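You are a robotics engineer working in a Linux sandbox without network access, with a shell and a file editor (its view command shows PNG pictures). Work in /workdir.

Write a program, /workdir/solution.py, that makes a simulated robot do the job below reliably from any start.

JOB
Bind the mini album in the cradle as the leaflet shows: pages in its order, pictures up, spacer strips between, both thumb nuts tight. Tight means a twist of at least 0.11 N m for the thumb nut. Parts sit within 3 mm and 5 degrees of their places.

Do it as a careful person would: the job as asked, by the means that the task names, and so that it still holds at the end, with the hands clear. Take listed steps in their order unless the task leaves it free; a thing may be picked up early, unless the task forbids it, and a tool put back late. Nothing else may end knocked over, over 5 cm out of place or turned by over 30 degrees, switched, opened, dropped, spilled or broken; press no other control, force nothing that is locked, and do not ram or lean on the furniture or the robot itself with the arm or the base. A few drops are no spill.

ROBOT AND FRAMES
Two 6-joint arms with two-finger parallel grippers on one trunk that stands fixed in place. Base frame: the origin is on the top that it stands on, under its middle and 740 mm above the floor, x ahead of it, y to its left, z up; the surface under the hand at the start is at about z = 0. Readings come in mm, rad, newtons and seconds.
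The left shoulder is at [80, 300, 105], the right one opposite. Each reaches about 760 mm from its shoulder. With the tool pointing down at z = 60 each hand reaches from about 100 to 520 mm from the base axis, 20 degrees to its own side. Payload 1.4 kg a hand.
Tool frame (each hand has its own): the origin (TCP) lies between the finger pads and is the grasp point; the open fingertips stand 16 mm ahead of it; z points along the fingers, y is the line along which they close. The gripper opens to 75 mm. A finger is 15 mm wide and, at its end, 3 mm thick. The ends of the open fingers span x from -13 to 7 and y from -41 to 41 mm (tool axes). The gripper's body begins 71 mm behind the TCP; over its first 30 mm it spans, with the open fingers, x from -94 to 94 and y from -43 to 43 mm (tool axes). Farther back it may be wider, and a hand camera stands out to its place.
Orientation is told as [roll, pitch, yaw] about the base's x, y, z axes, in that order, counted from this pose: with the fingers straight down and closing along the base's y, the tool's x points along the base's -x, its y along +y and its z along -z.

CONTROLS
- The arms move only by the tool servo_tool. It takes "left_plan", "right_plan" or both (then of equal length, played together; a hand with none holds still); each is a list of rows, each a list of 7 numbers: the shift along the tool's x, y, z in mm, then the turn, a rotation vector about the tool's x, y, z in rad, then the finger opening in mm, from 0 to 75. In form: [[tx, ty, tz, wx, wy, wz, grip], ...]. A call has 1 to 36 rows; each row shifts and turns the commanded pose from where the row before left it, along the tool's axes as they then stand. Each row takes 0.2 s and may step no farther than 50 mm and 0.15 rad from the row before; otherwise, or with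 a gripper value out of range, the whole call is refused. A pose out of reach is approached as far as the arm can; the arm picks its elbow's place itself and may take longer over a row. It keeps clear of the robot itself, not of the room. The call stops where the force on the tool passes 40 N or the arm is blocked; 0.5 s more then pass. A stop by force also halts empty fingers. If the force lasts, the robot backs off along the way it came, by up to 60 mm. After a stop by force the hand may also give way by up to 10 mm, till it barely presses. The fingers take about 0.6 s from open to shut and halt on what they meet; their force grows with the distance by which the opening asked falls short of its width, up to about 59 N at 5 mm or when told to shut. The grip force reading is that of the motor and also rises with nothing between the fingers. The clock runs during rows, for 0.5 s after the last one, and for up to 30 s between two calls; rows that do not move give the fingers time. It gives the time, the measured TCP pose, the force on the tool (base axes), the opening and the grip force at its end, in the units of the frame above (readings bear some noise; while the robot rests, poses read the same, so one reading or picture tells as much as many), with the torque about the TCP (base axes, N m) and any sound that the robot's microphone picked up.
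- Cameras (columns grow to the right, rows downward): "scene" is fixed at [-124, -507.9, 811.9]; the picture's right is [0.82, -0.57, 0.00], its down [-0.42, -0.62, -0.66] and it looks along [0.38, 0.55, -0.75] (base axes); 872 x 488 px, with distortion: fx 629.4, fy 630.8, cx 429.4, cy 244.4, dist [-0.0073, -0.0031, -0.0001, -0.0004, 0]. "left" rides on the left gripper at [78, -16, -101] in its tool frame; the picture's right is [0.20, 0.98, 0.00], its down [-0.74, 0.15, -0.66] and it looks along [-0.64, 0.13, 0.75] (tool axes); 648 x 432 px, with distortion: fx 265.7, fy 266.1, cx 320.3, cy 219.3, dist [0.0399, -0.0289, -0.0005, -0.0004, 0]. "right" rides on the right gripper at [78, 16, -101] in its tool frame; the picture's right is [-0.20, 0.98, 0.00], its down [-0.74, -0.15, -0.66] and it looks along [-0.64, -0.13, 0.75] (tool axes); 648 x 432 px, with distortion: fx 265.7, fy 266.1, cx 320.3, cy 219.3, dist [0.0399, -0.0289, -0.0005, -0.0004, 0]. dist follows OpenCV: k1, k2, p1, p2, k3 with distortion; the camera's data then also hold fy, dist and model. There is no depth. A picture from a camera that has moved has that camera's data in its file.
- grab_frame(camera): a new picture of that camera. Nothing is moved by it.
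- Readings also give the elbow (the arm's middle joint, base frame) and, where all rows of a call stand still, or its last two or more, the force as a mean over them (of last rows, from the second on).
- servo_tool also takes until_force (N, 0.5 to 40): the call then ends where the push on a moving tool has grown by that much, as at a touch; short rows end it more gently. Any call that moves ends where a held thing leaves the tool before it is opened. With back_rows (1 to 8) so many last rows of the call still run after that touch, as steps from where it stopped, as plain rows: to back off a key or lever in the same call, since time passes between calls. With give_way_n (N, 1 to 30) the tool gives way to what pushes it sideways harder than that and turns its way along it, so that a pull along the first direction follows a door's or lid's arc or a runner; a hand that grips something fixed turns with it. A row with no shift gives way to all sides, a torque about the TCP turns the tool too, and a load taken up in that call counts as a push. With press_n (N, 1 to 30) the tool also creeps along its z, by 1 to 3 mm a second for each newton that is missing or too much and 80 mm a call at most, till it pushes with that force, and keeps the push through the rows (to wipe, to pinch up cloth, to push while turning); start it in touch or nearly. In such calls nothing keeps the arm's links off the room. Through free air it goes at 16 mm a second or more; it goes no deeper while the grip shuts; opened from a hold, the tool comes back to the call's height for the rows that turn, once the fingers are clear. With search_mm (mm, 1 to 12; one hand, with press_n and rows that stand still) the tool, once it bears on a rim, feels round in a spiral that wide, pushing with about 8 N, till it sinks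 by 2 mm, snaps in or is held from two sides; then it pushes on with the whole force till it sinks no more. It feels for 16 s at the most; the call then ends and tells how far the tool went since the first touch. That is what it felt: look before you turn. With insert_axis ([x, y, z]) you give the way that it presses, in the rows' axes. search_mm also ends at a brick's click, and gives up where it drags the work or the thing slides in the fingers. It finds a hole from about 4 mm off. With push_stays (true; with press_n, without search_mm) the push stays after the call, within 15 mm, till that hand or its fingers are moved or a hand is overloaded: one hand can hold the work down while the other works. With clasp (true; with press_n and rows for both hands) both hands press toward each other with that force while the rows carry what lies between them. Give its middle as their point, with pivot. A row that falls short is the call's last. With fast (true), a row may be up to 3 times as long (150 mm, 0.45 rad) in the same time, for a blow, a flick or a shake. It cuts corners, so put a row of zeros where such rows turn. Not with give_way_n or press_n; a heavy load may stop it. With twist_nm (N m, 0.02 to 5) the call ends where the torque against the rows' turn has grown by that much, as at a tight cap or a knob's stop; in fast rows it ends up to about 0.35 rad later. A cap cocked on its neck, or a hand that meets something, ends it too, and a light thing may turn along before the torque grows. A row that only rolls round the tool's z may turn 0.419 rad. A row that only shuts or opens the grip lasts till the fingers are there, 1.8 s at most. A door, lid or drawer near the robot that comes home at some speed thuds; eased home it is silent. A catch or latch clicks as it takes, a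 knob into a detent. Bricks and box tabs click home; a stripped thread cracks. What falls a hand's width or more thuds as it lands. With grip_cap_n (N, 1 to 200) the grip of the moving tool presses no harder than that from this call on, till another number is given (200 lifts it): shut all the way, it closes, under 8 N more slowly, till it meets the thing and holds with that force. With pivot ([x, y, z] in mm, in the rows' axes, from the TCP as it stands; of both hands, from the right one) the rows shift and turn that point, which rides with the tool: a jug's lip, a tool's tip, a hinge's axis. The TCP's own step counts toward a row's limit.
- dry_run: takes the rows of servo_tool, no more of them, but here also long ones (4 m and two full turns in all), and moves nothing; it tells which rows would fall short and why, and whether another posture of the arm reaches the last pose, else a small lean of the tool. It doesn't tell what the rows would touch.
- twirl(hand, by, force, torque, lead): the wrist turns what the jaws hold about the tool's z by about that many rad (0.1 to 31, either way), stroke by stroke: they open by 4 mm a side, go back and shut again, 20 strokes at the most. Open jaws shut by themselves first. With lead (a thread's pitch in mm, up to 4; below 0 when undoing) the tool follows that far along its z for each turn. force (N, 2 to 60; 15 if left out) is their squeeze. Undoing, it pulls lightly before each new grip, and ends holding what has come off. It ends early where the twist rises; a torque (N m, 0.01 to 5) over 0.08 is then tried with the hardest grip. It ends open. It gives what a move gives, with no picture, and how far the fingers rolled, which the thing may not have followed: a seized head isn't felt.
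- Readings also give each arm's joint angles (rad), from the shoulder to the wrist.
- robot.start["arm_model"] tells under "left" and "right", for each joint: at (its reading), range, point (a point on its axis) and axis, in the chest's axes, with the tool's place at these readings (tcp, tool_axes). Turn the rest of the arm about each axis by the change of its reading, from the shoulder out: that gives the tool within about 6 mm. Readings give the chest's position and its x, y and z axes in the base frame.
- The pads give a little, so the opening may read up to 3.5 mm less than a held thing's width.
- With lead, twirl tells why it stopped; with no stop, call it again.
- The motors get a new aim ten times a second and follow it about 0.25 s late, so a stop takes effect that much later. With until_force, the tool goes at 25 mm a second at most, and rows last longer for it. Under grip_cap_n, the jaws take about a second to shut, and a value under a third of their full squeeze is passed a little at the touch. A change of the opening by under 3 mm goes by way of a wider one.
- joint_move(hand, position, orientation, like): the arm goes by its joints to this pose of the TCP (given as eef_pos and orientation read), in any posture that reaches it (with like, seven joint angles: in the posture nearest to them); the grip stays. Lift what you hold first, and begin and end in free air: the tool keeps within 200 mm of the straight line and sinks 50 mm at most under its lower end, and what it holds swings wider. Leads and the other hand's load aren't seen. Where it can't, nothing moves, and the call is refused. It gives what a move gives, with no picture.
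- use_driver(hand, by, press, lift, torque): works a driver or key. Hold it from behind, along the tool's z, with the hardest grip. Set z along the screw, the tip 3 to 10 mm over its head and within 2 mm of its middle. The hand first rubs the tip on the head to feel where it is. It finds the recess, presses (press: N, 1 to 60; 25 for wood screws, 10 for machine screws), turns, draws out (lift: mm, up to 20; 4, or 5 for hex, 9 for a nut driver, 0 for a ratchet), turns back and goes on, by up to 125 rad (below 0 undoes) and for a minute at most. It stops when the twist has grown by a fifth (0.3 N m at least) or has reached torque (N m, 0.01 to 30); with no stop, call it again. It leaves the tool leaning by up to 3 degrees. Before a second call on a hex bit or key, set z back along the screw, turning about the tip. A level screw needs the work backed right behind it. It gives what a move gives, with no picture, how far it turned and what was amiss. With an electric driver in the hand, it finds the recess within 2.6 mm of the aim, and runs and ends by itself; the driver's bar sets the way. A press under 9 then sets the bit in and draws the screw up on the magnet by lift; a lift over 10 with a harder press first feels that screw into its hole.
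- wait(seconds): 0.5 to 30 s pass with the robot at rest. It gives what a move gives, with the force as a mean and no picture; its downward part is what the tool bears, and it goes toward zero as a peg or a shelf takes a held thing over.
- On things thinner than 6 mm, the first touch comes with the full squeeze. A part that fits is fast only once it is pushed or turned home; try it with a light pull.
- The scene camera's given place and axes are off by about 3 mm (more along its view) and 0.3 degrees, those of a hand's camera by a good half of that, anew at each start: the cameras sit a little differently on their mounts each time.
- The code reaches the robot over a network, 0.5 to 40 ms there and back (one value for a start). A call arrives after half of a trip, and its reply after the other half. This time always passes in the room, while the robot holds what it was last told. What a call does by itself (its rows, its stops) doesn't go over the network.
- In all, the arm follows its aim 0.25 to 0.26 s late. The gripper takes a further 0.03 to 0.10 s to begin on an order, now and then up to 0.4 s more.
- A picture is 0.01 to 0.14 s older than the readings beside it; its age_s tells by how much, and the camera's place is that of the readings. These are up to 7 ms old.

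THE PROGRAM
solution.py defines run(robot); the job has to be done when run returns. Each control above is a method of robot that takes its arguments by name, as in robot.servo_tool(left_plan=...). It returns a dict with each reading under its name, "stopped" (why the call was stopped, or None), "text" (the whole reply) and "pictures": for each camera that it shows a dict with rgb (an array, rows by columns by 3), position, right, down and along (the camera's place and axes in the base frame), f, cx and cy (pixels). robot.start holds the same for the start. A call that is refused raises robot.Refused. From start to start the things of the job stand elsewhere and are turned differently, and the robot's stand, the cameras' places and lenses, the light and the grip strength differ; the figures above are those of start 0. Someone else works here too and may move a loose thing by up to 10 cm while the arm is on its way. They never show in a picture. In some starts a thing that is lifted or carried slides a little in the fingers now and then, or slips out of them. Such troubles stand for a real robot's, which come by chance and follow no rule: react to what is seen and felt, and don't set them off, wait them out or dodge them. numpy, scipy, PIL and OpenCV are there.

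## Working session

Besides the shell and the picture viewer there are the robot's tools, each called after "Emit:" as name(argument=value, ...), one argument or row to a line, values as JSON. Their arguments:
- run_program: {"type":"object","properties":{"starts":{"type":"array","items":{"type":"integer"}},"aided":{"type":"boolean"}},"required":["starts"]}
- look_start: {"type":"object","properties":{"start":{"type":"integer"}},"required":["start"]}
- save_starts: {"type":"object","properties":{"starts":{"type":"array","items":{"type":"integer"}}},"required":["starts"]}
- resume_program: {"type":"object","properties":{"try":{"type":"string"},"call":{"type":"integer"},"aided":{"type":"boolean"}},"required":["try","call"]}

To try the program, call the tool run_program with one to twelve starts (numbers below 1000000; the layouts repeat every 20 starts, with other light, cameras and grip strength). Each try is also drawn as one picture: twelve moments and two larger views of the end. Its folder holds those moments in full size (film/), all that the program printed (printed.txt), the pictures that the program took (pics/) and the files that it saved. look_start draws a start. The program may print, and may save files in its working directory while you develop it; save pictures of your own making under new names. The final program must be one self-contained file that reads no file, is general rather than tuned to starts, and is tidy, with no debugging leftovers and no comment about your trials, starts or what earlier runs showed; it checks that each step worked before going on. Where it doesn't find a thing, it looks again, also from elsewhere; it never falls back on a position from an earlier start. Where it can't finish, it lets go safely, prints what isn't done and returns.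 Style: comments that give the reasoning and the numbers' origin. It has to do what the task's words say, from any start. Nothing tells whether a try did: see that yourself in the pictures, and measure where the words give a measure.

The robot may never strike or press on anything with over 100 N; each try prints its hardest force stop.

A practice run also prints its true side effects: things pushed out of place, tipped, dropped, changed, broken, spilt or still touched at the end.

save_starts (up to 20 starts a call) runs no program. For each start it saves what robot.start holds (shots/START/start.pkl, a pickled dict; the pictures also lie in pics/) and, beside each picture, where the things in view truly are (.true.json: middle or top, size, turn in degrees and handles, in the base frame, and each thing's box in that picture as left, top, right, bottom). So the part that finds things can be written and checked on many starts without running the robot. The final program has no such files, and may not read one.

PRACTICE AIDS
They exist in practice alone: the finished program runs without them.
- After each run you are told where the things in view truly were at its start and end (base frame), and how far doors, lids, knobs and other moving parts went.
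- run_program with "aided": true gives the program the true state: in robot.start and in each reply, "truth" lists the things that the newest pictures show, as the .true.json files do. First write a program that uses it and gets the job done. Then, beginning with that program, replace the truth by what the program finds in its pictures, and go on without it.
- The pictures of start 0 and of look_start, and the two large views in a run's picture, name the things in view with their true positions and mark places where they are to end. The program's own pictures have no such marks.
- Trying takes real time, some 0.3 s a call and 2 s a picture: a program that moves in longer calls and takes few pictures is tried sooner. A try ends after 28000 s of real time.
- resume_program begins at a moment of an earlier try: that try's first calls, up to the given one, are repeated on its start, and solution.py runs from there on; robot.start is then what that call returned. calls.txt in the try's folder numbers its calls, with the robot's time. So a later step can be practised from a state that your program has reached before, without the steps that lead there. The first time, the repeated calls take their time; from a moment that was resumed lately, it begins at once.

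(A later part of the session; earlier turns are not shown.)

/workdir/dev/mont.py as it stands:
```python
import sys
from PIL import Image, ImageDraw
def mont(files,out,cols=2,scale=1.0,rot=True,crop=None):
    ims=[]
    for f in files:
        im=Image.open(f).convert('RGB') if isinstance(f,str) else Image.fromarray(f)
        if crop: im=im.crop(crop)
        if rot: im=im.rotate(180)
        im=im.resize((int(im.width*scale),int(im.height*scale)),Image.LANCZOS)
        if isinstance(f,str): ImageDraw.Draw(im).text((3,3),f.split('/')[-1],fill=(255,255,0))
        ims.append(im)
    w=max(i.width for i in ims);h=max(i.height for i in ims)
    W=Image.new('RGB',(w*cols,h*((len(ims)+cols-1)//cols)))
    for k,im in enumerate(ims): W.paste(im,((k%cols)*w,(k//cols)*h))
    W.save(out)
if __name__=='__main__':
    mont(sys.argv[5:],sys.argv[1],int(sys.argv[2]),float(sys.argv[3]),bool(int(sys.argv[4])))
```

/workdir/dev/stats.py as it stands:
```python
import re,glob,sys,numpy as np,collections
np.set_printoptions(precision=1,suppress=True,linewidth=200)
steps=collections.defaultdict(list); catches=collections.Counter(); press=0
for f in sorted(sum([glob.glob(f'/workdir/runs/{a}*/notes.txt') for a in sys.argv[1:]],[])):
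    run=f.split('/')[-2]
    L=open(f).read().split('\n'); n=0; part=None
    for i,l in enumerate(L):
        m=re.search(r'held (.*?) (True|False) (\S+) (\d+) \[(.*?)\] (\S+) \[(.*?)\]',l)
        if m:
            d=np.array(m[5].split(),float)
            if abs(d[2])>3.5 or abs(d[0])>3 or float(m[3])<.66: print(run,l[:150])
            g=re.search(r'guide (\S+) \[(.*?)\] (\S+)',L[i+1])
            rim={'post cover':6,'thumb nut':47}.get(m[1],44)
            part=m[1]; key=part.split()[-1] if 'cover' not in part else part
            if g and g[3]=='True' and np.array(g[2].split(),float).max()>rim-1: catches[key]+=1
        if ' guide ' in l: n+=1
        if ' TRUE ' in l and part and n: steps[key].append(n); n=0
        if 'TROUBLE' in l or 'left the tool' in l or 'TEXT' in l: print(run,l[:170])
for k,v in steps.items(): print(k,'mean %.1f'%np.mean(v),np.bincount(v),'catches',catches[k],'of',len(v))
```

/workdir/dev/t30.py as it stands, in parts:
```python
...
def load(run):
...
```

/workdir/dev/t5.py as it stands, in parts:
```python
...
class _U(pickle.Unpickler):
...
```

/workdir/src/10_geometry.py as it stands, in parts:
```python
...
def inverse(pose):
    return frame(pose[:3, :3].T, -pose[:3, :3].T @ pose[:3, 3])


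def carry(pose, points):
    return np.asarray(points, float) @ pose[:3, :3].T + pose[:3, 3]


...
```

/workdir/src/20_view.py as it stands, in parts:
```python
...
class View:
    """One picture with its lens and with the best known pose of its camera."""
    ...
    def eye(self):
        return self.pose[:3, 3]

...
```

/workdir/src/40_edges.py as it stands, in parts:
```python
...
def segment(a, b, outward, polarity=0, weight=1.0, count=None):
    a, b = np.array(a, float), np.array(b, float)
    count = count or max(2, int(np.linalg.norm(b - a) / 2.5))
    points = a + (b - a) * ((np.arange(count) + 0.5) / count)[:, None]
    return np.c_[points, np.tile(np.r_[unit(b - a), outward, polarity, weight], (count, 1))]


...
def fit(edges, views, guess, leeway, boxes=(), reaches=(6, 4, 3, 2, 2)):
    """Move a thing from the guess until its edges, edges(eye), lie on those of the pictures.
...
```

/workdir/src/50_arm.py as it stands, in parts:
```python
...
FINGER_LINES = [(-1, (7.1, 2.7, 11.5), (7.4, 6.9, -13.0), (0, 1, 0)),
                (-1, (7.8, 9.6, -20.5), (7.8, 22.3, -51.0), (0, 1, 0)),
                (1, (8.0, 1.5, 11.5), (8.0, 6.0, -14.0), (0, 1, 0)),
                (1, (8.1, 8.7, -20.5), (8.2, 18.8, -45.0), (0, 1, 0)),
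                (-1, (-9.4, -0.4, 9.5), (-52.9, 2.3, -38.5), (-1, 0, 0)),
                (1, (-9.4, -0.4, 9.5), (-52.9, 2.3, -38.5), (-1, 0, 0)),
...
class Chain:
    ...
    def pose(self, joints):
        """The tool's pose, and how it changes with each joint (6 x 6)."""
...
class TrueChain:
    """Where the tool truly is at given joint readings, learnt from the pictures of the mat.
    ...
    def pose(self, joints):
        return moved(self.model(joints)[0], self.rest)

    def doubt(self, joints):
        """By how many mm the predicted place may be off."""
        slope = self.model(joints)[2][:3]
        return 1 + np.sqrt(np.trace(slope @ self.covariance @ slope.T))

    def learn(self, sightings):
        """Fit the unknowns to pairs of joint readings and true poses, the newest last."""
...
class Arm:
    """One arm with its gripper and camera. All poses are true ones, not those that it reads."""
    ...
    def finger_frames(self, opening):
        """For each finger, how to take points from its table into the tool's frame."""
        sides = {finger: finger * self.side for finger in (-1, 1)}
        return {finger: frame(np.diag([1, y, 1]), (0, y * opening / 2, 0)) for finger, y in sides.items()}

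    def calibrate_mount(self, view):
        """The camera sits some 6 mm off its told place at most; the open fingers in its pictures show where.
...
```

```bash
cd /workdir; export PYTHONPATH=$PYTHONPATH:/workdir/dev; grep -n "product((-4" src/50_arm.py; cat > dev/t32.py <<'E'
from t5 import *
from t5 import _U
import os,sys
runs=[os.path.basename(d) for d in sorted(glob.glob('/workdir/runs/04[89]_start*')+glob.glob('/workdir/runs/051_start*'))][int(sys.argv[1])::2]
for run in runs:
    L=sum((pickle.load(open(f,'rb')) for f in sorted(glob.glob(f'/workdir/runs/{run}/views*.pkl'))),[])
    job=_U(open(sorted(glob.glob(f'/workdir/runs/{run}/state_*.pkl'),key=os.path.getmtime)[0],'rb')).load()
    out=[]
    for arm in job.arms:
        T=TrueChain(arm.chain); S=[]
        for k,d in enumerate(L[:130]):
            if d['h']!=arm.name or not d['sure'] or k==0: continue
            if S:
                known=T.doubt(d['joints']); e=T.pose(d['joints'])[:3,3]; t=(d['pose']@inverse(d['mount']))[:3,3]
                out.append((np.linalg.norm((e-t)[:2])/known,np.abs((e-t)[:2]).max(),known,k,d['where'][:9]))
            S=[o for o in S[-40:] if np.abs(o[0]-d['joints']).max()>0.15]+[(d['joints'],d['pose'])]
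            T.learn([(j,s@inverse(d['mount'])) for j,s in S])
    f=lambda o:'%.1fx %.1fmm d%.1f #%d %s'%o
    print(run,'|',f(max(out)),'|',f(max(out,key=lambda o:o[1])))
E
(OMP_NUM_THREADS=1 python dev/t32.py 0 & OMP_NUM_THREADS=1 python dev/t32.py 1; wait)
```

```text
289:                       reaches=(7, 5, 3, 2, 2)) for start in product((-4, 0, 4), repeat=3)]
048_start59 | 1.2x 1.5mm d1.5 #122 see_held< | 0.5x 2.1mm d4.7 #6 survey<lo
048_start65 | 1.2x 1.7mm d1.6 #127 see_lying | 0.9x 2.0mm d2.8 #7 survey<lo
048_start67 | 1.2x 1.5mm d1.5 #105 see_held< | 0.7x 2.6mm d3.5 #6 survey<lo
048_start79 | 1.2x 1.6mm d1.5 #71 see_held< | 0.8x 2.2mm d2.9 #7 survey<lo
048_start92 | 1.3x 2.0mm d2.1 #31 see_lying | 0.6x 3.0mm d5.0 #3 survey<lo
048_start95 | 1.2x 1.3mm d1.5 #26 see_held< | 1.2x 2.1mm d2.2 #16 see_held<
049_start160 | 1.5x 2.0mm d1.5 #118 see_lying | 1.5x 2.0mm d1.5 #118 see_lying
049_start162 | 1.0x 1.4mm d1.5 #41 see_held< | 0.8x 3.8mm d5.2 #3 survey<lo
049_start164 | 1.0x 1.4mm d1.5 #125 see_held< | 1.0x 1.6mm d1.8 #72 see_lying
049_start166 | 0.9x 1.2mm d1.5 #22 see_lying | 0.8x 2.1mm d2.9 #7 survey<lo
049_start168 | 1.2x 1.7mm d1.5 #81 see_lying | 1.2x 1.7mm d1.5 #81 see_lying
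049_start170 | 1.1x 1.5mm d1.5 #108 see_held< | 0.4x 1.7mm d4.9 #3 survey<lo
051_start165 | 1.6x 2.0mm d1.5 #54 see_lying | 1.0x 2.2mm d2.8 #7 survey<lo
051_start172 | 2.9x 6.8mm d2.3 #45 see_held< | 2.9x 6.8mm d2.3 #45 see_held<
051_start174 | 1.3x 1.5mm d1.4 #108 see_lying | 0.8x 1.7mm d2.9 #7 survey<lo
051_start176 | 1.5x 2.1mm d1.6 #117 see_lying | 0.8x 2.1mm d2.9 #7 survey<lo
051_start178 | 1.2x 1.6mm d1.5 #34 lower<set | 0.4x 1.6mm d4.7 #6 survey<lo
051_start180 | 1.2x 1.7mm d1.6 #30 see_lying | 0.8x 2.0mm d2.9 #7 survey<lo
048_start60 | 1.1x 1.2mm d1.5 #122 see_lying | 0.6x 1.4mm d2.9 #7 survey<lo
048_start66 | 1.1x 1.5mm d1.5 #71 see_held< | 0.8x 1.7mm d2.9 #7 survey<lo
048_start72 | 1.6x 2.6mm d1.9 #16 see_held< | 0.6x 3.1mm d5.0 #3 survey<lo
048_start81 | 1.4x 1.9mm d1.5 #29 see_held< | 1.4x 1.9mm d1.5 #29 see_held<
048_start93 | 1.2x 1.5mm d1.6 #110 see_seate | 1.1x 1.5mm d1.6 #36 see_seate
048_start99 | 1.7x 2.1mm d1.4 #74 see_held< | 1.7x 2.1mm d1.4 #74 see_held<
049_start161 | 1.5x 2.2mm d1.8 #15 see_held< | 1.5x 2.2mm d1.8 #15 see_held<
049_start163 | 1.4x 1.7mm d1.5 #124 see_held< | 1.4x 2.1mm d1.6 #94 see_lying
049_start165 | 1.2x 2.6mm d2.8 #7 survey<lo | 1.2x 2.6mm d2.8 #7 survey<lo
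049_start167 | 1.1x 1.4mm d1.6 #25 see_lying | 0.6x 2.2mm d3.6 #6 survey<lo
049_start169 | 1.2x 1.3mm d1.4 #121 see_held< | 0.5x 2.4mm d4.7 #3 survey<lo
049_start171 | 1.5x 1.8mm d1.6 #116 see_lying | 1.5x 1.8mm d1.6 #116 see_lying
051_start167 | 1.1x 1.7mm d1.6 #115 see_lying | 0.6x 2.3mm d3.8 #3 survey<lo
051_start173 | 0.9x 1.0mm d1.4 #122 see_held< | 0.3x 1.3mm d4.3 #3 survey<lo
051_start175 | 1.2x 2.0mm d2.2 #15 see_held< | 1.2x 2.0mm d2.2 #15 see_held<
051_start177 | 1.1x 1.5mm d1.6 #21 see_seate | 0.5x 2.3mm d4.8 #6 survey<lo
051_start179 | 1.3x 1.9mm d1.5 #127 see_held< | 1.3x 1.9mm d1.5 #127 see_held<
051_start181 | 1.4x 1.6mm d1.4 #104 see_held< | 1.2x 1.6mm d1.3 #103 see_held<
```

```bash
cd /workdir; export PYTHONPATH=$PYTHONPATH:/workdir/dev; cat > dev/t33.py <<'E'
from lib import *
import os
class R: pass
res=[]
_fit=fit
for d in sorted(glob.glob('/workdir/shots/*/start.pkl')):
    r=R(); r.start=pickle.load(open(d,'rb'))
    for name in ('left','right'):
        arm=Arm(r,name); v=View(r.start['pictures'][name])
        arm.calibrate_mount(v)
        frames=arm.finger_frames(75)
        rows=np.vstack([segment(*carry(frames[f],(a,b)),frames[f][:3,:3]@o,1) for f,a,b,o in FINGER_LINES])
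        p=arm.told_mount@inverse(arm.mount)
        sh=fit(lambda e:rows,arm.finger_views,p,(3,3,3,.002,.002,.002),reaches=(2,)).share
        old=fit(lambda eye: rows, arm.finger_views, np.eye(4), (2, 1.2, 2, 0.002, 0.002, 0.002),reaches=(10, 7, 5, 3, 2, 2))
        res.append((sh,d.split('/')[-2],name,(arm.mount-arm.told_mount)[:3,3].round(1),round(old.share,2)))
res.sort(key=lambda x:x[0])
for x in res[:8]: print(x)
a=np.array([x[3] for x in res]); print(len(res),a.mean(0),a.std(0),a.min(0),a.max(0),'old bad',[x for x in res if x[4]<x[0]-0.1])
E
python dev/t33.py; python dev/stats.py 051 2>/dev/null | tail -20; grep -h TROUBLE runs/051_start176/notes.txt; for d in runs/051_start1{65,67,73,74,75}; do awk '/STATE .* thumb nut/{f=1} f' $d/notes.txt | grep -A1 "shut\| lower " | grep -v "^--" | cut -d' ' -f4- | cut -c1-110; done
```

```text
(np.float64(0.8617021276595744), '122', 'right', array([ 1.4, -1.1, -1. ]), np.float64(0.87))
(np.float64(0.8723404255319149), '2', 'right', array([ 0.2,  0.7, -0.5]), np.float64(0.87))
(np.float64(0.8829787234042553), '102', 'right', array([ 2.4,  2.1, -2.9]), np.float64(0.87))
(np.float64(0.8829787234042553), '142', 'right', array([-0.4, -0.7, -0.2]), np.float64(0.85))
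(np.float64(0.9042553191489362), '149', 'right', array([-1.7,  0.8, -1.5]), np.float64(0.89))
(np.float64(0.925531914893617), '109', 'right', array([1. , 0. , 0.1]), np.float64(0.93))
(np.float64(0.925531914893617), '111', 'right', array([-1.1,  1.2, -4.1]), np.float64(0.93))
(np.float64(0.925531914893617), '158', 'right', array([ 1.1, -0.7, -3.8]), np.float64(0.93))
160 [-0.03  0.12 -0.06] [1.98 1.11 1.95] [-4.6 -3.2 -5.4] [5.5 2.9 4.8] old bad []
051_start172 #38 c88 128s held red page True 0.38 196 [ 2.22 -0.16 -4.02 0.54 1.97 -0.44] 57.40 [-2.7 0.8 -2.7]
051_start172 #38 c88 128s TROUBLE the red page is not in the fingers as it was
051_start172 #45 c105 170s held red page True 0.43 201 [ 2.19 0.18 -3.96 0.6 2. -0.75] 57.40 [-3.9 9.1 -3.2]
051_start172 #45 c105 170s TROUBLE the red page is not in the fingers as it was
051_start172 #54 c133 223s held red page True 0.36 201 [ 0.53 -0.22 -0.65 0.04 -0.29 -0.18] 57.10 [ 1. -0.5 -3.7]
051_start172 #54 c133 223s TROUBLE the red page is not in the fingers as it was
051_start172 #61 c150 270s held red page True 0.44 203 [ 1.95 0.32 -3.63 0.55 1.95 -0.39] 57.10 [-3.6 8.7 -2.8]
051_start172 #61 c150 270s TROUBLE the red page is not in the fingers as it was
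051_start172 #71 c180 327s held red page True 0.43 190 [ 2.88 0.2 -8.26 -0.14 -1.23 -0.14] 57.80 [ 0.2 -0.6 -1.7]
051_start172 #71 c180 327s TROUBLE the red page is not in the fingers as it was
051_start173 #132 c313 364s held patterned cover True 0.93 162 [-0.05 -0.02 3.64 -0.04 -1.76 -0.13] 59.30 [0.1 0.9 1.6]
051_start174 #93 c218 258s held yellow page True 0.98 197 [-0.74 0.04 4.69 0.43 -1.39 0.43] 57.40 [-0.4 0.1 2. ]
051_start175 #89 c210 251s held yellow page True 0.96 190 [ 0.04 -0.06 4.28 0.54 -2.25 -0.01] 57.30 [ 3.4 -3.7 1.4]
051_start176 #177 c442 556s TROUBLE the thumb nut is no longer where it was
051_start177 #117 c276 326s held blue page True 0.97 197 [-0.19 0.02 3.79 0.79 -1.01 0.27] 57.40 [ 0. -1.4 2.2]
post cover mean 7.2 [0 0 0 0 4 1 3 0 1 0 0 1 1 0 0 0 1] catches 0 of 12
strip mean 4.7 [ 0  0  0 18 15 11  5  0  3  2  2] catches 0 of 56
page mean 4.7 [ 0  0  0 13 12 10  4  0  1  3  0  1] catches 0 of 44
patterned cover mean 4.3 [0 0 0 3 5 1 1 1] catches 0 of 11
nut mean 4.3 [0 0 0 9 8 2 0 1 1 0 0 1] catches 0 of 22
#177 c442 556s TROUBLE the thumb nut is no longer where it was
shut 18.60 27.1
lying thumb nut True 0.93 28 [ 1.15 -0.95 0.01 0. -0. -0. ]
lower 0.39 [42.79] False
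lower 0.42 [41.62] True
nut True 1 0.95 66 [-35.39 18.57 41.57] [-34.08 17.75 79.13]
shut 19.10 27.6
lying thumb nut True 0.93 30 [-0.25 -0.3 0. 0. -0. 0. ]
lower 0.47 [42.35] False
lower 0.80 [41.61] True
nut True 1 0.98 66 [35.02 19.65 41.55] [35.61 17.3 79.13]
shut 18.50 30.7
lying thumb nut True 0.97 30 [-0.21 0.07 0. -0. -0. -0. ]
lower 0.47 [42.07] False
lower 0.36 [41.76] True
nut True 1 0.92 66 [34.62 17.94 41.58] [35.08 19.87 78.62]
shut 18.60 30.5
lying thumb nut True 0.86 29 [ 0. -0.03 0.01 -0. -0. 0. ]
lower 0.82 [41.64] False
lower 0.79 [41.54] True
nut True 1 0.94 66 [-35.66 18.64 41.51] [-34.58 17.34 80.43]
shut 19.20 28.0
lying thumb nut True 0.83 30 [-0.04 -0.18 0.01 -0. -0. 0. ]
lower 0.30 [42.51] False
lower 0.26 [41.45] True
nut True 1 0.95 66 [-35.1 18.43 41.58] [-34.45 18.14 80.02]
shut 18.80 25.3
lying thumb nut True 0.93 29 [-0.04 0.15 0.01 -0. -0. -0. ]
lower 0.38 [41.63] False
lower 0.35 [41.51] True
nut True 1 0.91 66 [34.95 18.29 41.58] [35.6 17.66 80.23]
shut 18.80 27.1
lying thumb nut True 0.69 29 [ 0.52 -0.36 0.01 -0. -0. -0. ]
lower 1.24 [44.17] False
lower 0.50 [41.48] True
nut True 1 0.94 66 [-34.54 18.84 41.58] [-33.43 18.36 80.2 ]
shut 18.70 27.5
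lying thumb nut True 0.79 28 [-0.43 0.41 0.01 0. -0. 0. ]
lower 0.82 [41.86] False
lower 0.86 [41.3] True
nut True 1 0.95 62 [34.33 19.06 41.58] [35.43 23.15 81.17]
shut 18.80 25.6
lying thumb nut True 0.85 27 [ 1.39 -0.94 0.01 -0. -0. 0. ]
lower 0.71 [41.95] False
lower 0.51 [41.32] True
nut True 1 0.98 66 [35.3 18.09 41.53] [36.15 20.11 79.57]
shut 18.70 27.0
lying thumb nut True 0.89 28 [ 1.32 0.6 0.01 -0. 0. 0. ]
lower 0.57 [42.76] False
lower 0.24 [41.32] True
nut True 1 0.91 66 [-35.12 18.59 41.51] [-33.85 19.66 79.08]
```

```bash
cd /workdir; ls; wc -l src/*.py; cat build.py; ls runs | tail -30
```

```text
build.py
dev
pics
runs
shots
solution.py
src
start0
   21 src/00_head.py
   77 src/10_geometry.py
   61 src/20_view.py
  199 src/30_mat.py
  137 src/40_edges.py
  336 src/50_arm.py
  360 src/60_things.py
   41 src/65_leaflet.py
  634 src/70_job.py
   11 src/80_run.py
 1877 total
import glob,sys,re
files=sorted(glob.glob('/workdir/src/[0-9]*.py'))+['/workdir/dev/'+a for a in sys.argv[1:]]
text='\n\n\n'.join(open(f).read().strip('\n') for f in files)+'\n'
if len(sys.argv)==1:
    text=text.replace('def note(*a):\n    pass\n\n\n','')
    text=re.sub(r'(?m)^ *note\(.*\n','',text)
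    assert 'note(' not in text
open('/workdir/solution.py','w').write(text)
compile(text,'solution.py','exec'); print('built',len(text.split('\n')),'lines')
048_start95
048_start99
049_start160
049_start161
049_start162
049_start163
049_start164
049_start165
049_start166
049_start167
049_start168
049_start169
049_start170
049_start171
050_start165
050_start167
050_start171
050_start72
051_start165
051_start167
051_start172
051_start173
051_start174
051_start175
051_start176
051_start177
051_start178
051_start179
051_start180
051_start181
```

```bash
cd /workdir; cat src/00_head.py src/10_geometry.py src/20_view.py src/30_mat.py src/40_edges.py
```

```text
"""Bind the mini album: stack cover, strips and pages on the posts, then tighten both thumb nuts.

The holes leave half a millimetre round the posts, while the arms' readings are off by several
millimetres and degrees. So nothing relies on the readings alone:

1. The grid on the cutting mat locates a hand's camera in every picture, and these sightings
   calibrate that arm as the work goes on.
2. Each thing is found by its colours, then measured by fitting its edges to the pictures: where
   it lies, how it sits in the fingers, and where it has come to rest.
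3. The pages' order is read from the leaflet.
4. Each step checks its result. If that is amiss, the robot looks round anew and tries again.
"""
from collections import namedtuple
from copy import copy
from itertools import permutations, product

import cv2
import numpy as np
from scipy import ndimage
from scipy.optimize import lsq_linear
from scipy.spatial.transform import Rotation
# ---------------------------------------------------------------------------
# Poses (4 x 4 matrices, mm and rad)
# ---------------------------------------------------------------------------

UP = np.array([0.0, 0.0, 1.0])
FINGERS_DOWN = np.diag([-1.0, 1.0, -1.0, 1.0])  # the tool at orientation [0, 0, 0]


def frame(rotation=np.eye(3), origin=(0.0, 0.0, 0.0)):
    pose = np.eye(4)
    pose[:3, :3], pose[:3, 3] = rotation, origin
    return pose


def turn(vector):
    return cv2.Rodrigues(np.array(vector, float))[0]


def turn_vector(rotation):
    return Rotation.from_matrix(rotation).as_rotvec()


def shift(x=0.0, y=0.0, z=0.0):
    return frame(origin=(x, y, z))


def level(x, y, z, yaw):
    """The pose of something that lies flat."""
    return frame(turn(UP * yaw), (x, y, z))


def upright(x, y, z, yaw):
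    """The pose of a tool whose fingers point straight down."""
    return level(x, y, z, yaw) @ FINGERS_DOWN


def raised(pose, height):
    return shift(z=height) @ pose


def inverse(pose):
    return frame(pose[:3, :3].T, -pose[:3, :3].T @ pose[:3, 3])


def carry(pose, points):
    return np.asarray(points, float) @ pose[:3, :3].T + pose[:3, 3]


def yaw_of(pose):
    return np.arctan2(pose[1, 0], pose[0, 0])


def tilt_of(pose):
    return np.arccos(np.clip(pose[2, 2], -1, 1))


def wrap(angle, period=2 * np.pi):
    return (angle + period / 2) % period - period / 2


def unit(vectors):
    return vectors / np.maximum(np.linalg.norm(vectors, axis=-1, keepdims=True), 1e-12)


def difference(a, b):
    """Shift and turn (base axes) that lead from pose a to pose b."""
    return np.r_[b[:3, 3] - a[:3, 3], turn_vector(b[:3, :3] @ a[:3, :3].T)]


def moved(pose, change):
    """The counterpart of difference()."""
    return frame(turn(change[3:]) @ pose[:3, :3], pose[:3, 3] + change[:3])


def nearest_rotation(matrix):
    u, _, v = np.linalg.svd(matrix)
    return u @ v
# ---------------------------------------------------------------------------
# Pictures
# ---------------------------------------------------------------------------

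class View:
    """One picture with its lens and with the best known pose of its camera."""

    def __init__(self, picture):
        self.rgb = np.asarray(picture["rgb"], np.float32)
        self.soft = cv2.GaussianBlur(self.rgb, (0, 0), 0.6)
        self.size = np.array(self.rgb.shape[1::-1])
        self.focal = np.array([picture["f"], picture.get("fy", picture["f"])], float)
        self.centre = np.array([picture["cx"], picture["cy"]], float)
        self.dist = np.array(picture.get("dist", np.zeros(5)), float)
        axes = np.array([picture["right"], picture["down"], picture["along"]], float).T
        self.told = frame(nearest_rotation(axes), picture["position"])
        self.pose = self.told.copy()
        self.free = np.ones(self.rgb.shape[:2], np.uint8)  # 0 where the robot hides the room
        self.mat_colour = None

    @property
    def eye(self):
        return self.pose[:3, 3]

    def pixels(self, points):
        """Where points appear; far outside the picture if the lens cannot see them."""
        local = (np.asarray(points, float) - self.eye) @ self.pose[:3, :3]
        depth = np.maximum(local[..., 2], 1e-3)
        x, y = local[..., 0] / depth, local[..., 1] / depth
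        r2 = x * x + y * y
        k1, k2, p1, p2, k3 = self.dist
        gain = 1 + r2 * (k1 + r2 * (k2 + r2 * k3))
        uv = np.stack([x * gain + 2 * p1 * x * y + p2 * (r2 + 2 * x * x),
                       y * gain + p1 * (r2 + 2 * y * y) + 2 * p2 * x * y], -1)
        # Beyond 55 degrees off the axis the lens polynomial folds back on itself.
        return np.where((r2 < 2.0)[..., None], uv * self.focal + self.centre, -1000.0)

    def rays(self, uv):
        """Lines of sight of pixels, in the camera's axes."""
        lens = np.array([[self.focal[0], 0, self.centre[0]], [0, self.focal[1], self.centre[1]], [0, 0, 1]])
        flat = cv2.undistortPointsIter(np.asarray(uv, float).reshape(-1, 1, 2), lens, self.dist,
                                       None, None, (3, 30, 1e-6)).reshape(-1, 2)
        return np.c_[flat, np.ones(len(flat))]

    def shows(self, uv, margin=0):
        inside = np.all((uv >= margin) & (uv <= self.size - 1 - margin), axis=-1)
        at = np.clip(np.round(uv).astype(int), 0, self.size - 1)
        return inside & (self.free[at[..., 1], at[..., 0]] > 0)

    def colours(self, uv):
        """Colours at a two-dimensional array of pixel places."""
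        return cv2.remap(self.soft, uv.astype(np.float32), None, cv2.INTER_CUBIC,
                         borderMode=cv2.BORDER_REPLICATE)

    def plan(self, pose, half_x, half_y, cell):
        """The picture laid onto a plane: colours and what is in view, indexed [x, y] of the pose."""
        x, y = (np.arange(-int(half / cell), int(half / cell) + 1) * cell for half in (half_x, half_y))
        local = np.stack([*np.meshgrid(x, y, indexing="ij"), np.zeros((len(x), len(y)))], -1)
        points = carry(pose, local)
        uv = self.pixels(points)
        return self.colours(uv), self.shows(uv, 2), points
# ---------------------------------------------------------------------------
# The cutting mat. Its printed grid tells where a hand's camera truly is.
# ---------------------------------------------------------------------------

MAT_HALF = np.array([160.0, 390.0])  # the mat measures 320 x 780 x 8 mm
MAT_TOP = 8.0
GRID, BOLD_EVERY = 10.0, 5           # a line every 10 mm; bold ones run through the middle


def mat_edges(eye):
    return rectangle(-MAT_HALF[0], MAT_HALF[0], -MAT_HALF[1], MAT_HALF[1], 0, polarity=1)[::2]


def find_mat(scene, hands):
    """The mat's pose: a blue-grey rectangle on yellow wood.

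    The arms may hide both its ends from the scene camera, but then their own cameras see them.
    """
    cell, blue = 5.0, 0.0
    for view in (scene, *hands):
        colours, seen, points = view.plan(shift(300, 0, MAT_TOP), 450, 750, cell)
        ratio = np.log((colours[..., 2].clip(0) + 8) / (colours[..., 0].clip(0) + 8))
        # The mat is bluer than the wood by about 0.7, and the wood fills at least half of each view.
        blue = blue + (ratio - np.percentile(ratio[seen], 25) - 0.35).clip(-0.3, 0.3) * seen
    x, y = np.meshgrid(np.arange(-70, 71) * cell, np.arange(-92, 93) * cell, indexing="ij")
    best, guess = -np.inf, None
    for yaw in np.radians(np.arange(-20, 21, 2)):
        c, s = np.cos(yaw), np.sin(yaw)
        beyond = np.maximum(np.abs(c * x + s * y) - MAT_HALF[0], np.abs(c * y - s * x) - MAT_HALF[1])
        rim = np.where(np.abs(beyond) < 20, -np.sign(beyond), 0).astype(np.float32)
        score = cv2.filter2D(np.float32(blue), -1, rim, borderType=cv2.BORDER_CONSTANT)
        at = np.unravel_index(score.argmax(), score.shape)
        if score[at] > best:
            best, guess = score[at], level(*points[at], yaw)
    result = fit(mat_edges, [scene], guess, (10, 10, 0.01, 1e-5, 1e-5, 0.03), reaches=(12, 9, 6, 4, 3))
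    return result.pose if result.share > 0.3 else None


def settle_mat(mat, view):
    """The bold lines repeat every 50 mm; the mat's outline in a hand's picture tells which one is the middle."""
    def edges_met(pose):
        result = fit(mat_edges, [view], pose, (1, 1, 0.01, 1e-5, 1e-5, 1e-5), reaches=(3, 2))
        return result.share * result.count

    steps = np.array([0, -1, 1]) * GRID * BOLD_EVERY
    return max((mat @ shift(x, y) for x, y in product(steps, steps)), key=edges_met)


class GridLines:
    """The thin bright lines in a hand's picture, and the camera pose that puts them on the grid."""

    def __init__(self, view, guess):
        """guess: the camera's pose in the mat's frame, good to some 8 degrees."""
        self.focal = view.focal[0]
        self.grey = np.log(view.rgb.mean(2) + 8)
        uv, across = self.ridge_points(view.free)
        way = view.rays(uv) @ guess[:3, :3].T
        spot = guess[:3, 3] + way * (guess[2, 3] / np.maximum(-way[:, 2], 1e-6))[:, None]
        # Beyond 330 mm the lines run together.
        near = np.all(np.abs(spot[:, :2]) < MAT_HALF + 30, 1) & (np.linalg.norm(spot - guess[:3, 3], axis=1) < 330)
        self.uv, across = uv[near], across[near]
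        if len(self.uv) >= 500:
            self.ray = view.rays(self.uv)
            self.ray_across = view.rays(self.uv + across)
            self.ray_along = view.rays(self.uv + across[:, ::-1] * (-1, 1))

    def ridge_points(self, free):
        """Middles of bright lines, to a fraction of a pixel, and the directions across them."""
        gx, gy, xx, xy, yy = (ndimage.gaussian_filter(self.grey, 0.9, order=order)
                              for order in ((0, 1), (1, 0), (0, 2), (1, 1), (2, 0)))
        mean, spread = (xx + yy) / 2, np.hypot((xx - yy) / 2, xy)
        bend = spread - mean
        angle = 0.5 * np.arctan2(2 * xy, xx - yy) + np.pi / 2
        nx, ny = np.cos(angle), np.sin(angle)
        offset = (gx * nx + gy * ny) / np.maximum(bend, 1e-6)
        step = ndimage.gaussian_gradient_magnitude(self.grey, 2.0)  # large beside a thing's edge
        ridge = ((np.abs(offset) * np.maximum(np.abs(nx), np.abs(ny)) <= 0.5) & (bend > 0.012)
                 & (np.abs(mean + spread) < 0.5 * bend) & (step < 0.03) & (free > 0))
        v, u = np.nonzero(ridge)
        across = np.c_[nx[ridge], ny[ridge]]
        return np.c_[u, v] + offset[ridge][:, None] * across, across

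    def straight_lines(self):
        """Hough transform: the normal, middle ray and point count of each line; each point's line."""
        flat = self.ray[:, :2] * self.focal
        tangent = unit((self.ray_along - self.ray)[:, :2])
        angles, span = 540, 600
        normals = np.c_[np.cos(np.arange(angles) * np.pi / angles), np.sin(np.arange(angles) * np.pi / angles)]
        own = np.round(np.arctan2(tangent[:, 0], -tangent[:, 1]) / np.pi * angles).astype(int)
        tried = (own[:, None] + np.arange(-24, 25)) % angles  # a point's own direction is good to 8 degrees
        rho = np.round((normals[tried] * flat[:, None]).sum(2)).astype(int).clip(-span, span - 1) + span
        votes = np.bincount((tried * 2 * span + rho).ravel(), minlength=angles * 2 * span)
        votes = cv2.GaussianBlur(votes.reshape(angles, -1).astype(np.float32), (0, 0), 0.6)
        peaks = np.argwhere((votes == cv2.dilate(votes, np.ones((13, 5), np.uint8))) & (votes > 10))
        label, lines = np.full(len(flat), -1), []
        for angle, distance in sorted(peaks, key=lambda p: -votes[p[0], p[1]])[:150]:
            normal, distance = normals[angle], distance - span
            near = np.flatnonzero((label < 0) & (np.abs(flat @ normal - distance) < 4)
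                                  & (np.abs(tangent @ normal) < 0.2))
            for tolerance in (1.2, 0.8, 0.6):
                members = near[np.abs(flat[near] @ normal - distance) < tolerance]
                if len(members) < 18:
                    break
                middle = flat[members].mean(0)
                normal = np.linalg.eigh(np.cov((flat[members] - middle).T))[1][:, 0]
                distance = middle @ normal
            else:
                label[members] = len(lines)
                lines.append(np.r_[unit(np.r_[normal, -distance / self.focal]),
                                   unit(np.r_[middle, self.focal]), len(members)])
        return np.reshape(lines, (-1, 7)), label

    def rough_pose(self, guess):
        """The turn from the lines' vanishing points, then height and place from their spacing."""
        lines, label = self.straight_lines()
        if len(lines) < 6:
            return guess
        rotation, index = guess[:3, :3], np.arange(len(lines))
        for scale in (0.1, 0.07, 0.05, 0.03, 0.02, 0.015, 0.01, 0.007, 0.005, 0.005):
            normal, middle = lines[:, :3] @ rotation.T, lines[:, 3:6] @ rotation.T
            lever = np.sqrt(1 - middle[:, :2] ** 2)
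            runs_along = np.abs(normal[:, :2] / lever).argmin(1)
            error = (normal[:, :2] / lever)[index, runs_along]
            jacobian = np.cross(normal, np.eye(3)[runs_along]) / lever[index, runs_along][:, None]
            weight = lines[:, 6] / (1 + (error / scale) ** 2) ** 2
            rotation = turn(-np.linalg.solve((jacobian * weight[:, None]).T @ jacobian + 1e-3 * np.eye(3),
                                             jacobian.T @ (weight * error))) @ rotation
        way = self.ray @ rotation.T
        run = way[:, :2] / np.maximum(-way[:, 2:], 1e-3)
        weight = ((label >= 0) & (np.abs(error) < 0.015)[label]) / (1 + (run ** 2).sum(1))
        heights = guess[2, 3] + np.arange(-20, 20, 0.25)
        waves = []
        for axis in (0, 1):
            use = (runs_along[label] != axis) & (weight > 0)
            waves.append(np.exp(2j * np.pi / GRID * heights[:, None] * run[use, axis]) @ weight[use])
        best = np.abs(waves).sum(0).argmax()
        phase = -np.angle(np.array(waves)[:, best]) * GRID / (2 * np.pi)
        return frame(rotation, np.r_[guess[:2, 3] + wrap(phase - guess[:2, 3], GRID), heights[best]])

    def refine(self, pose):
        """Least squares on each point's distance from its grid line. Gives None if they do not agree."""
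        index = np.arange(len(self.ray))
        for scale in (2, 2, 1.5, 1, 1, 0.7, 0.5, 0.4, 0.4):
            ways = [ray @ pose[:3, :3].T for ray in (self.ray, self.ray_across, self.ray_along)]
            spot, beside, ahead = (way * (pose[2, 3] / np.maximum(-way[:, 2:], 1e-3)) for way in ways)
            run = np.abs(ahead - spot)[:, :2]
            axis = run.argmin(1)  # the coordinate that stays the same along the line
            pixel = np.abs(beside - spot)[index, axis] + 1e-3
            usable = (run.min(1) < 0.25 * run.max(1)) & (pixel < 1.8)
            place = spot[:, :2] + pose[:2, 3]
            usable &= np.all(np.abs(place) < MAT_HALF - 8, 1)
            error = wrap(place[index, axis], GRID) / pixel
            slope = np.eye(3)[axis]
            slope[:, 2] = spot[index, axis] / pose[2, 3]
            jacobian = np.c_[slope, np.cross(spot, slope)] / pixel[:, None]
            weight = usable / (1 + (error / scale) ** 2) ** 2
            pose = moved(pose, -np.linalg.solve((jacobian * weight[:, None]).T @ jacobian + 1e-3 * np.eye(6),
                                                jacobian.T @ (weight * error)))
        self.on_line = usable & (np.abs(error) < 0.6)
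        self.axis, self.pixel = axis, pixel
        self.line = np.round(place[index, axis] / GRID).astype(int)
        # By chance about one point in ten lies on a line; with the right pose, most of both families do.
        agree = all(np.sum(self.on_line & (axis == a)) > max(200, 0.45 * np.sum(usable & (axis == a))) for a in (0, 1))
        return pose if agree else None

    def bold_evidence(self):
        """For each axis: how much more ink the lines of each number modulo five hold than the others."""
        ink = ndimage.gaussian_filter(self.grey, 1.2) - ndimage.gaussian_filter(self.grey, 2.5)
        ink = ndimage.map_coordinates(ink, self.uv.T[::-1], order=1) * self.pixel
        table = np.zeros((2, BOLD_EVERY))
        for axis, number in np.ndindex(table.shape):
            use = self.on_line & (self.axis == axis) & (self.line % BOLD_EVERY == number)
            table[axis, number] = np.median(ink[use]) if use.sum() > 20 else np.nan
        return np.nan_to_num(table / np.nanmedian(table, axis=1, keepdims=True) - 1)


def locate_camera(view, mat, guess, doubt):
    """The camera's true pose, or None. doubt: how many mm the guessed place may be off.

    guess(rotation) gives the expected pose, given the camera's true rotation or None.
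    """
    start = inverse(mat) @ guess(None)
    lines = GridLines(view, start)
    if len(lines.uv) < 500:
        return None
    pose = lines.refine(start) if doubt < 3 else None
    if pose is None:
        pose = lines.refine(lines.rough_pose(start))
    if pose is None:
        return None
    # The grid repeats, so the place is known but for whole lines: weigh bold lines against the guess.
    expected = (inverse(mat) @ guess((mat @ pose)[:3, :3]))[:2, 3]
    for axis, evidence in enumerate(lines.bold_evidence()):
        steps = np.arange(-3, 4)
        miss = pose[axis, 3] - steps * GRID - expected[axis]
        odds = 15 * evidence[steps % BOLD_EVERY].clip(0, 0.5) - 0.5 * (miss / doubt) ** 2
        pose[axis, 3] -= GRID * steps[odds.argmax()]
    view.mat_colour = np.median(view.colours(lines.uv[lines.on_line][None] + (2.5, 2.5))[0], axis=0) + 3
    return mat @ pose
# ---------------------------------------------------------------------------
# Fitting a thing's edges to pictures
# ---------------------------------------------------------------------------
# An edge sample is one row: point (3), tangent (3), outward direction (3),
# polarity (+1 brighter outside, -1 darker outside, 0 either) and weight.

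def segment(a, b, outward, polarity=0, weight=1.0, count=None):
    a, b = np.array(a, float), np.array(b, float)
    count = count or max(2, int(np.linalg.norm(b - a) / 2.5))
    points = a + (b - a) * ((np.arange(count) + 0.5) / count)[:, None]
    return np.c_[points, np.tile(np.r_[unit(b - a), outward, polarity, weight], (count, 1))]


def circle(x, y, z, radius, polarity=0, weight=1.0, count=20):
    angle = np.arange(count) * 2 * np.pi / count
    out = np.c_[np.cos(angle), np.sin(angle), np.zeros(count)]
    return np.c_[out * radius + (x, y, z), np.cross(UP, out), out, np.tile((polarity, weight), (count, 1))]


def rectangle(x0, x1, y0, y1, z, polarity=0, weight=1.0, corner=2.5):
    """The four sides, without the rounded corners."""
    return np.vstack([segment((x0 + corner, y0, z), (x1 - corner, y0, z), (0, -1, 0), polarity, weight),
                      segment((x0 + corner, y1, z), (x1 - corner, y1, z), (0, 1, 0), polarity, weight),
                      segment((x0, y0 + corner, z), (x0, y1 - corner, z), (-1, 0, 0), polarity, weight),
                      segment((x1, y0 + corner, z), (x1, y1 - corner, z), (1, 0, 0), polarity, weight)])


def cone_sides(axis, low, high, eye):
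    """The two outlines of a slim upright cone as seen from the eye; low and high are (height, radius)."""
    toward = np.r_[eye[:2] - axis, 0]
    graze = np.arccos(min(low[1] / np.linalg.norm(toward), 1.0))
    rows = []
    for side in (-1, 1):
        out = turn(UP * side * graze) @ unit(toward)
        rows.append(segment(*(out * radius + (*axis, z) for z, radius in (low, high)), out,
                            count=int((high[0] - low[0]) / 1.5)))
    return np.vstack(rows)


def facing(rows, eye):
    """Which samples have their outward side turned toward the eye."""
    return ((eye - rows[:, :3]) * rows[:, 6:9]).sum(1) > 0


def hidden(points, eye, boxes):
    """Which points lie behind any of the boxes (pose, low corner, high corner)."""
    result = np.zeros(len(points), bool)
    for pose, low, high in boxes:
        back = inverse(pose)
        start, way = carry(back, points), carry(back, eye) - carry(back, points)
        way = np.where(np.abs(way) < 1e-9, 1e-9, way)
        a, b = (np.array(low) - start) / way, (np.array(high) - start) / way
        enter, leave = np.minimum(a, b).max(1), np.maximum(a, b).min(1)
        result |= (leave > np.maximum(enter, 0.002)) & (enter < 1)
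    return result


def find_edges(view, rows, pose, reach):
    """Look across each sample for the nearest clear edge, within reach pixels.

    Gives the rows in view, their pixel normals, the found pixels and the edges' steepness.
    """
    points = carry(pose, rows[:, :3])
    uv = view.pixels(points)
    along = unit(view.pixels(points + 0.1 * rows[:, 3:6] @ pose[:3, :3].T) - uv)
    normal = np.c_[-along[:, 1], along[:, 0]]
    outward = view.pixels(points + 0.1 * rows[:, 6:9] @ pose[:3, :3].T) - uv
    normal *= np.where((normal * outward).sum(1) < 0, -1, 1)[:, None]
    keep = view.shows(uv, 4) & view.shows(uv + 2 * normal) & view.shows(uv - 2 * normal)
    rows, uv, normal = rows[keep], uv[keep], normal[keep]
    if not len(rows):
        return rows, normal, uv, np.zeros(0)
    steps = np.arange(-reach - 1, reach + 1.01, 0.5)
    profile = view.colours(uv[:, None] + steps[:, None] * normal[:, None])
    slope = profile[:, 2:] - profile[:, :-2]
    steep = np.sqrt((slope ** 2).mean(2))
    steep[slope.sum(2) * rows[:, 9:10] < 0] = 0
    steps = steps[1:-1]
    peak = (steep[:, 1:-1] >= steep[:, :-2]) & (steep[:, 1:-1] > steep[:, 2:])
    merit = np.sqrt(steep[:, 1:-1]) * peak * np.exp(-0.5 * (steps[1:-1] / (0.7 * reach)) ** 2)
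    best, index = merit.argmax(1) + 1, np.arange(len(rows))
    before, top, after = (steep[index, best + k] for k in (-1, 0, 1))
    offset = steps[best] + 0.25 * (before - after) / np.minimum(before - 2 * top + after, -1e-6)
    found = merit.max(1) > 0
    return rows, normal, uv + np.where(found, offset, 0)[:, None] * normal, top * found


Fit = namedtuple("Fit", "pose share count")  # share: of the samples in view, those that met an edge


def fit(edges, views, guess, leeway, boxes=(), reaches=(6, 4, 3, 2, 2)):
    """Move a thing from the guess until its edges, edges(eye), lie on those of the pictures.

    leeway: how far the guess may be off along and about the thing's own axes (6 numbers).
    """
    pose, leeway = guess.copy(), np.asarray(leeway, float)
    share = count = 0
    for reach in reaches:
        matches = []
        for view in views:
            rows = edges(carry(inverse(pose), view.eye))
            rows = rows[~hidden(carry(pose, rows[:, :3]), view.eye, boxes)]
            match = find_edges(view, rows, pose, reach)
            if len(match[0]):
                matches.append((view, *match))
        if not matches:
            return Fit(pose, 0.0, 0)
        for scale in np.array([0.6, 0.4, 0.25]) * reach:
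            off = inverse(guess) @ pose
            normal_matrix = np.diag(1 / leeway ** 2)
            gradient = np.r_[off[:3, 3], turn_vector(off[:3, :3])] / leeway ** 2
            met = count = 0
            for view, rows, normal, found, steep in matches:
                points = carry(pose, rows[:, :3])
                uv = view.pixels(points)
                error = ((uv - found) * normal).sum(1)
                slope = np.stack([((view.pixels(points + 0.05 * axis) - uv) * normal).sum(1) / 0.05
                                  for axis in pose[:3, :3].T], 1).clip(-20, 20)
                jacobian = np.c_[slope, np.cross(rows[:, :3], slope)]
                # An edge of 8 grey levels a pixel is found about as well as any; neighbouring
                # samples share their errors, so each counts as good to only about a pixel.
                weight = rows[:, 10] * np.minimum(steep / 8, 1) ** 2 / (1 + (error / scale) ** 2) ** 2
                normal_matrix += (jacobian * weight[:, None]).T @ jacobian
                gradient += jacobian.T @ (weight * error)
                met += np.sum((np.abs(error) < 0.9) & (steep > 2.0))
                count += len(rows)
            step = -np.linalg.solve(normal_matrix, gradient)
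            pose = pose @ frame(turn(step[3:]), step[:3])
            share = met / count
    return Fit(pose, share, count)


def fit_about(pivot, edges, views, guess, leeway, boxes=()):
    """Like fit(), with the leeway reckoned at another point of the thing."""
    offset = np.r_[pivot, np.zeros(8)]
    result = fit(lambda eye: edges(eye + pivot) - offset, views, guess @ shift(*pivot), leeway, boxes)
    return result._replace(pose=result.pose @ inverse(shift(*pivot)))
```

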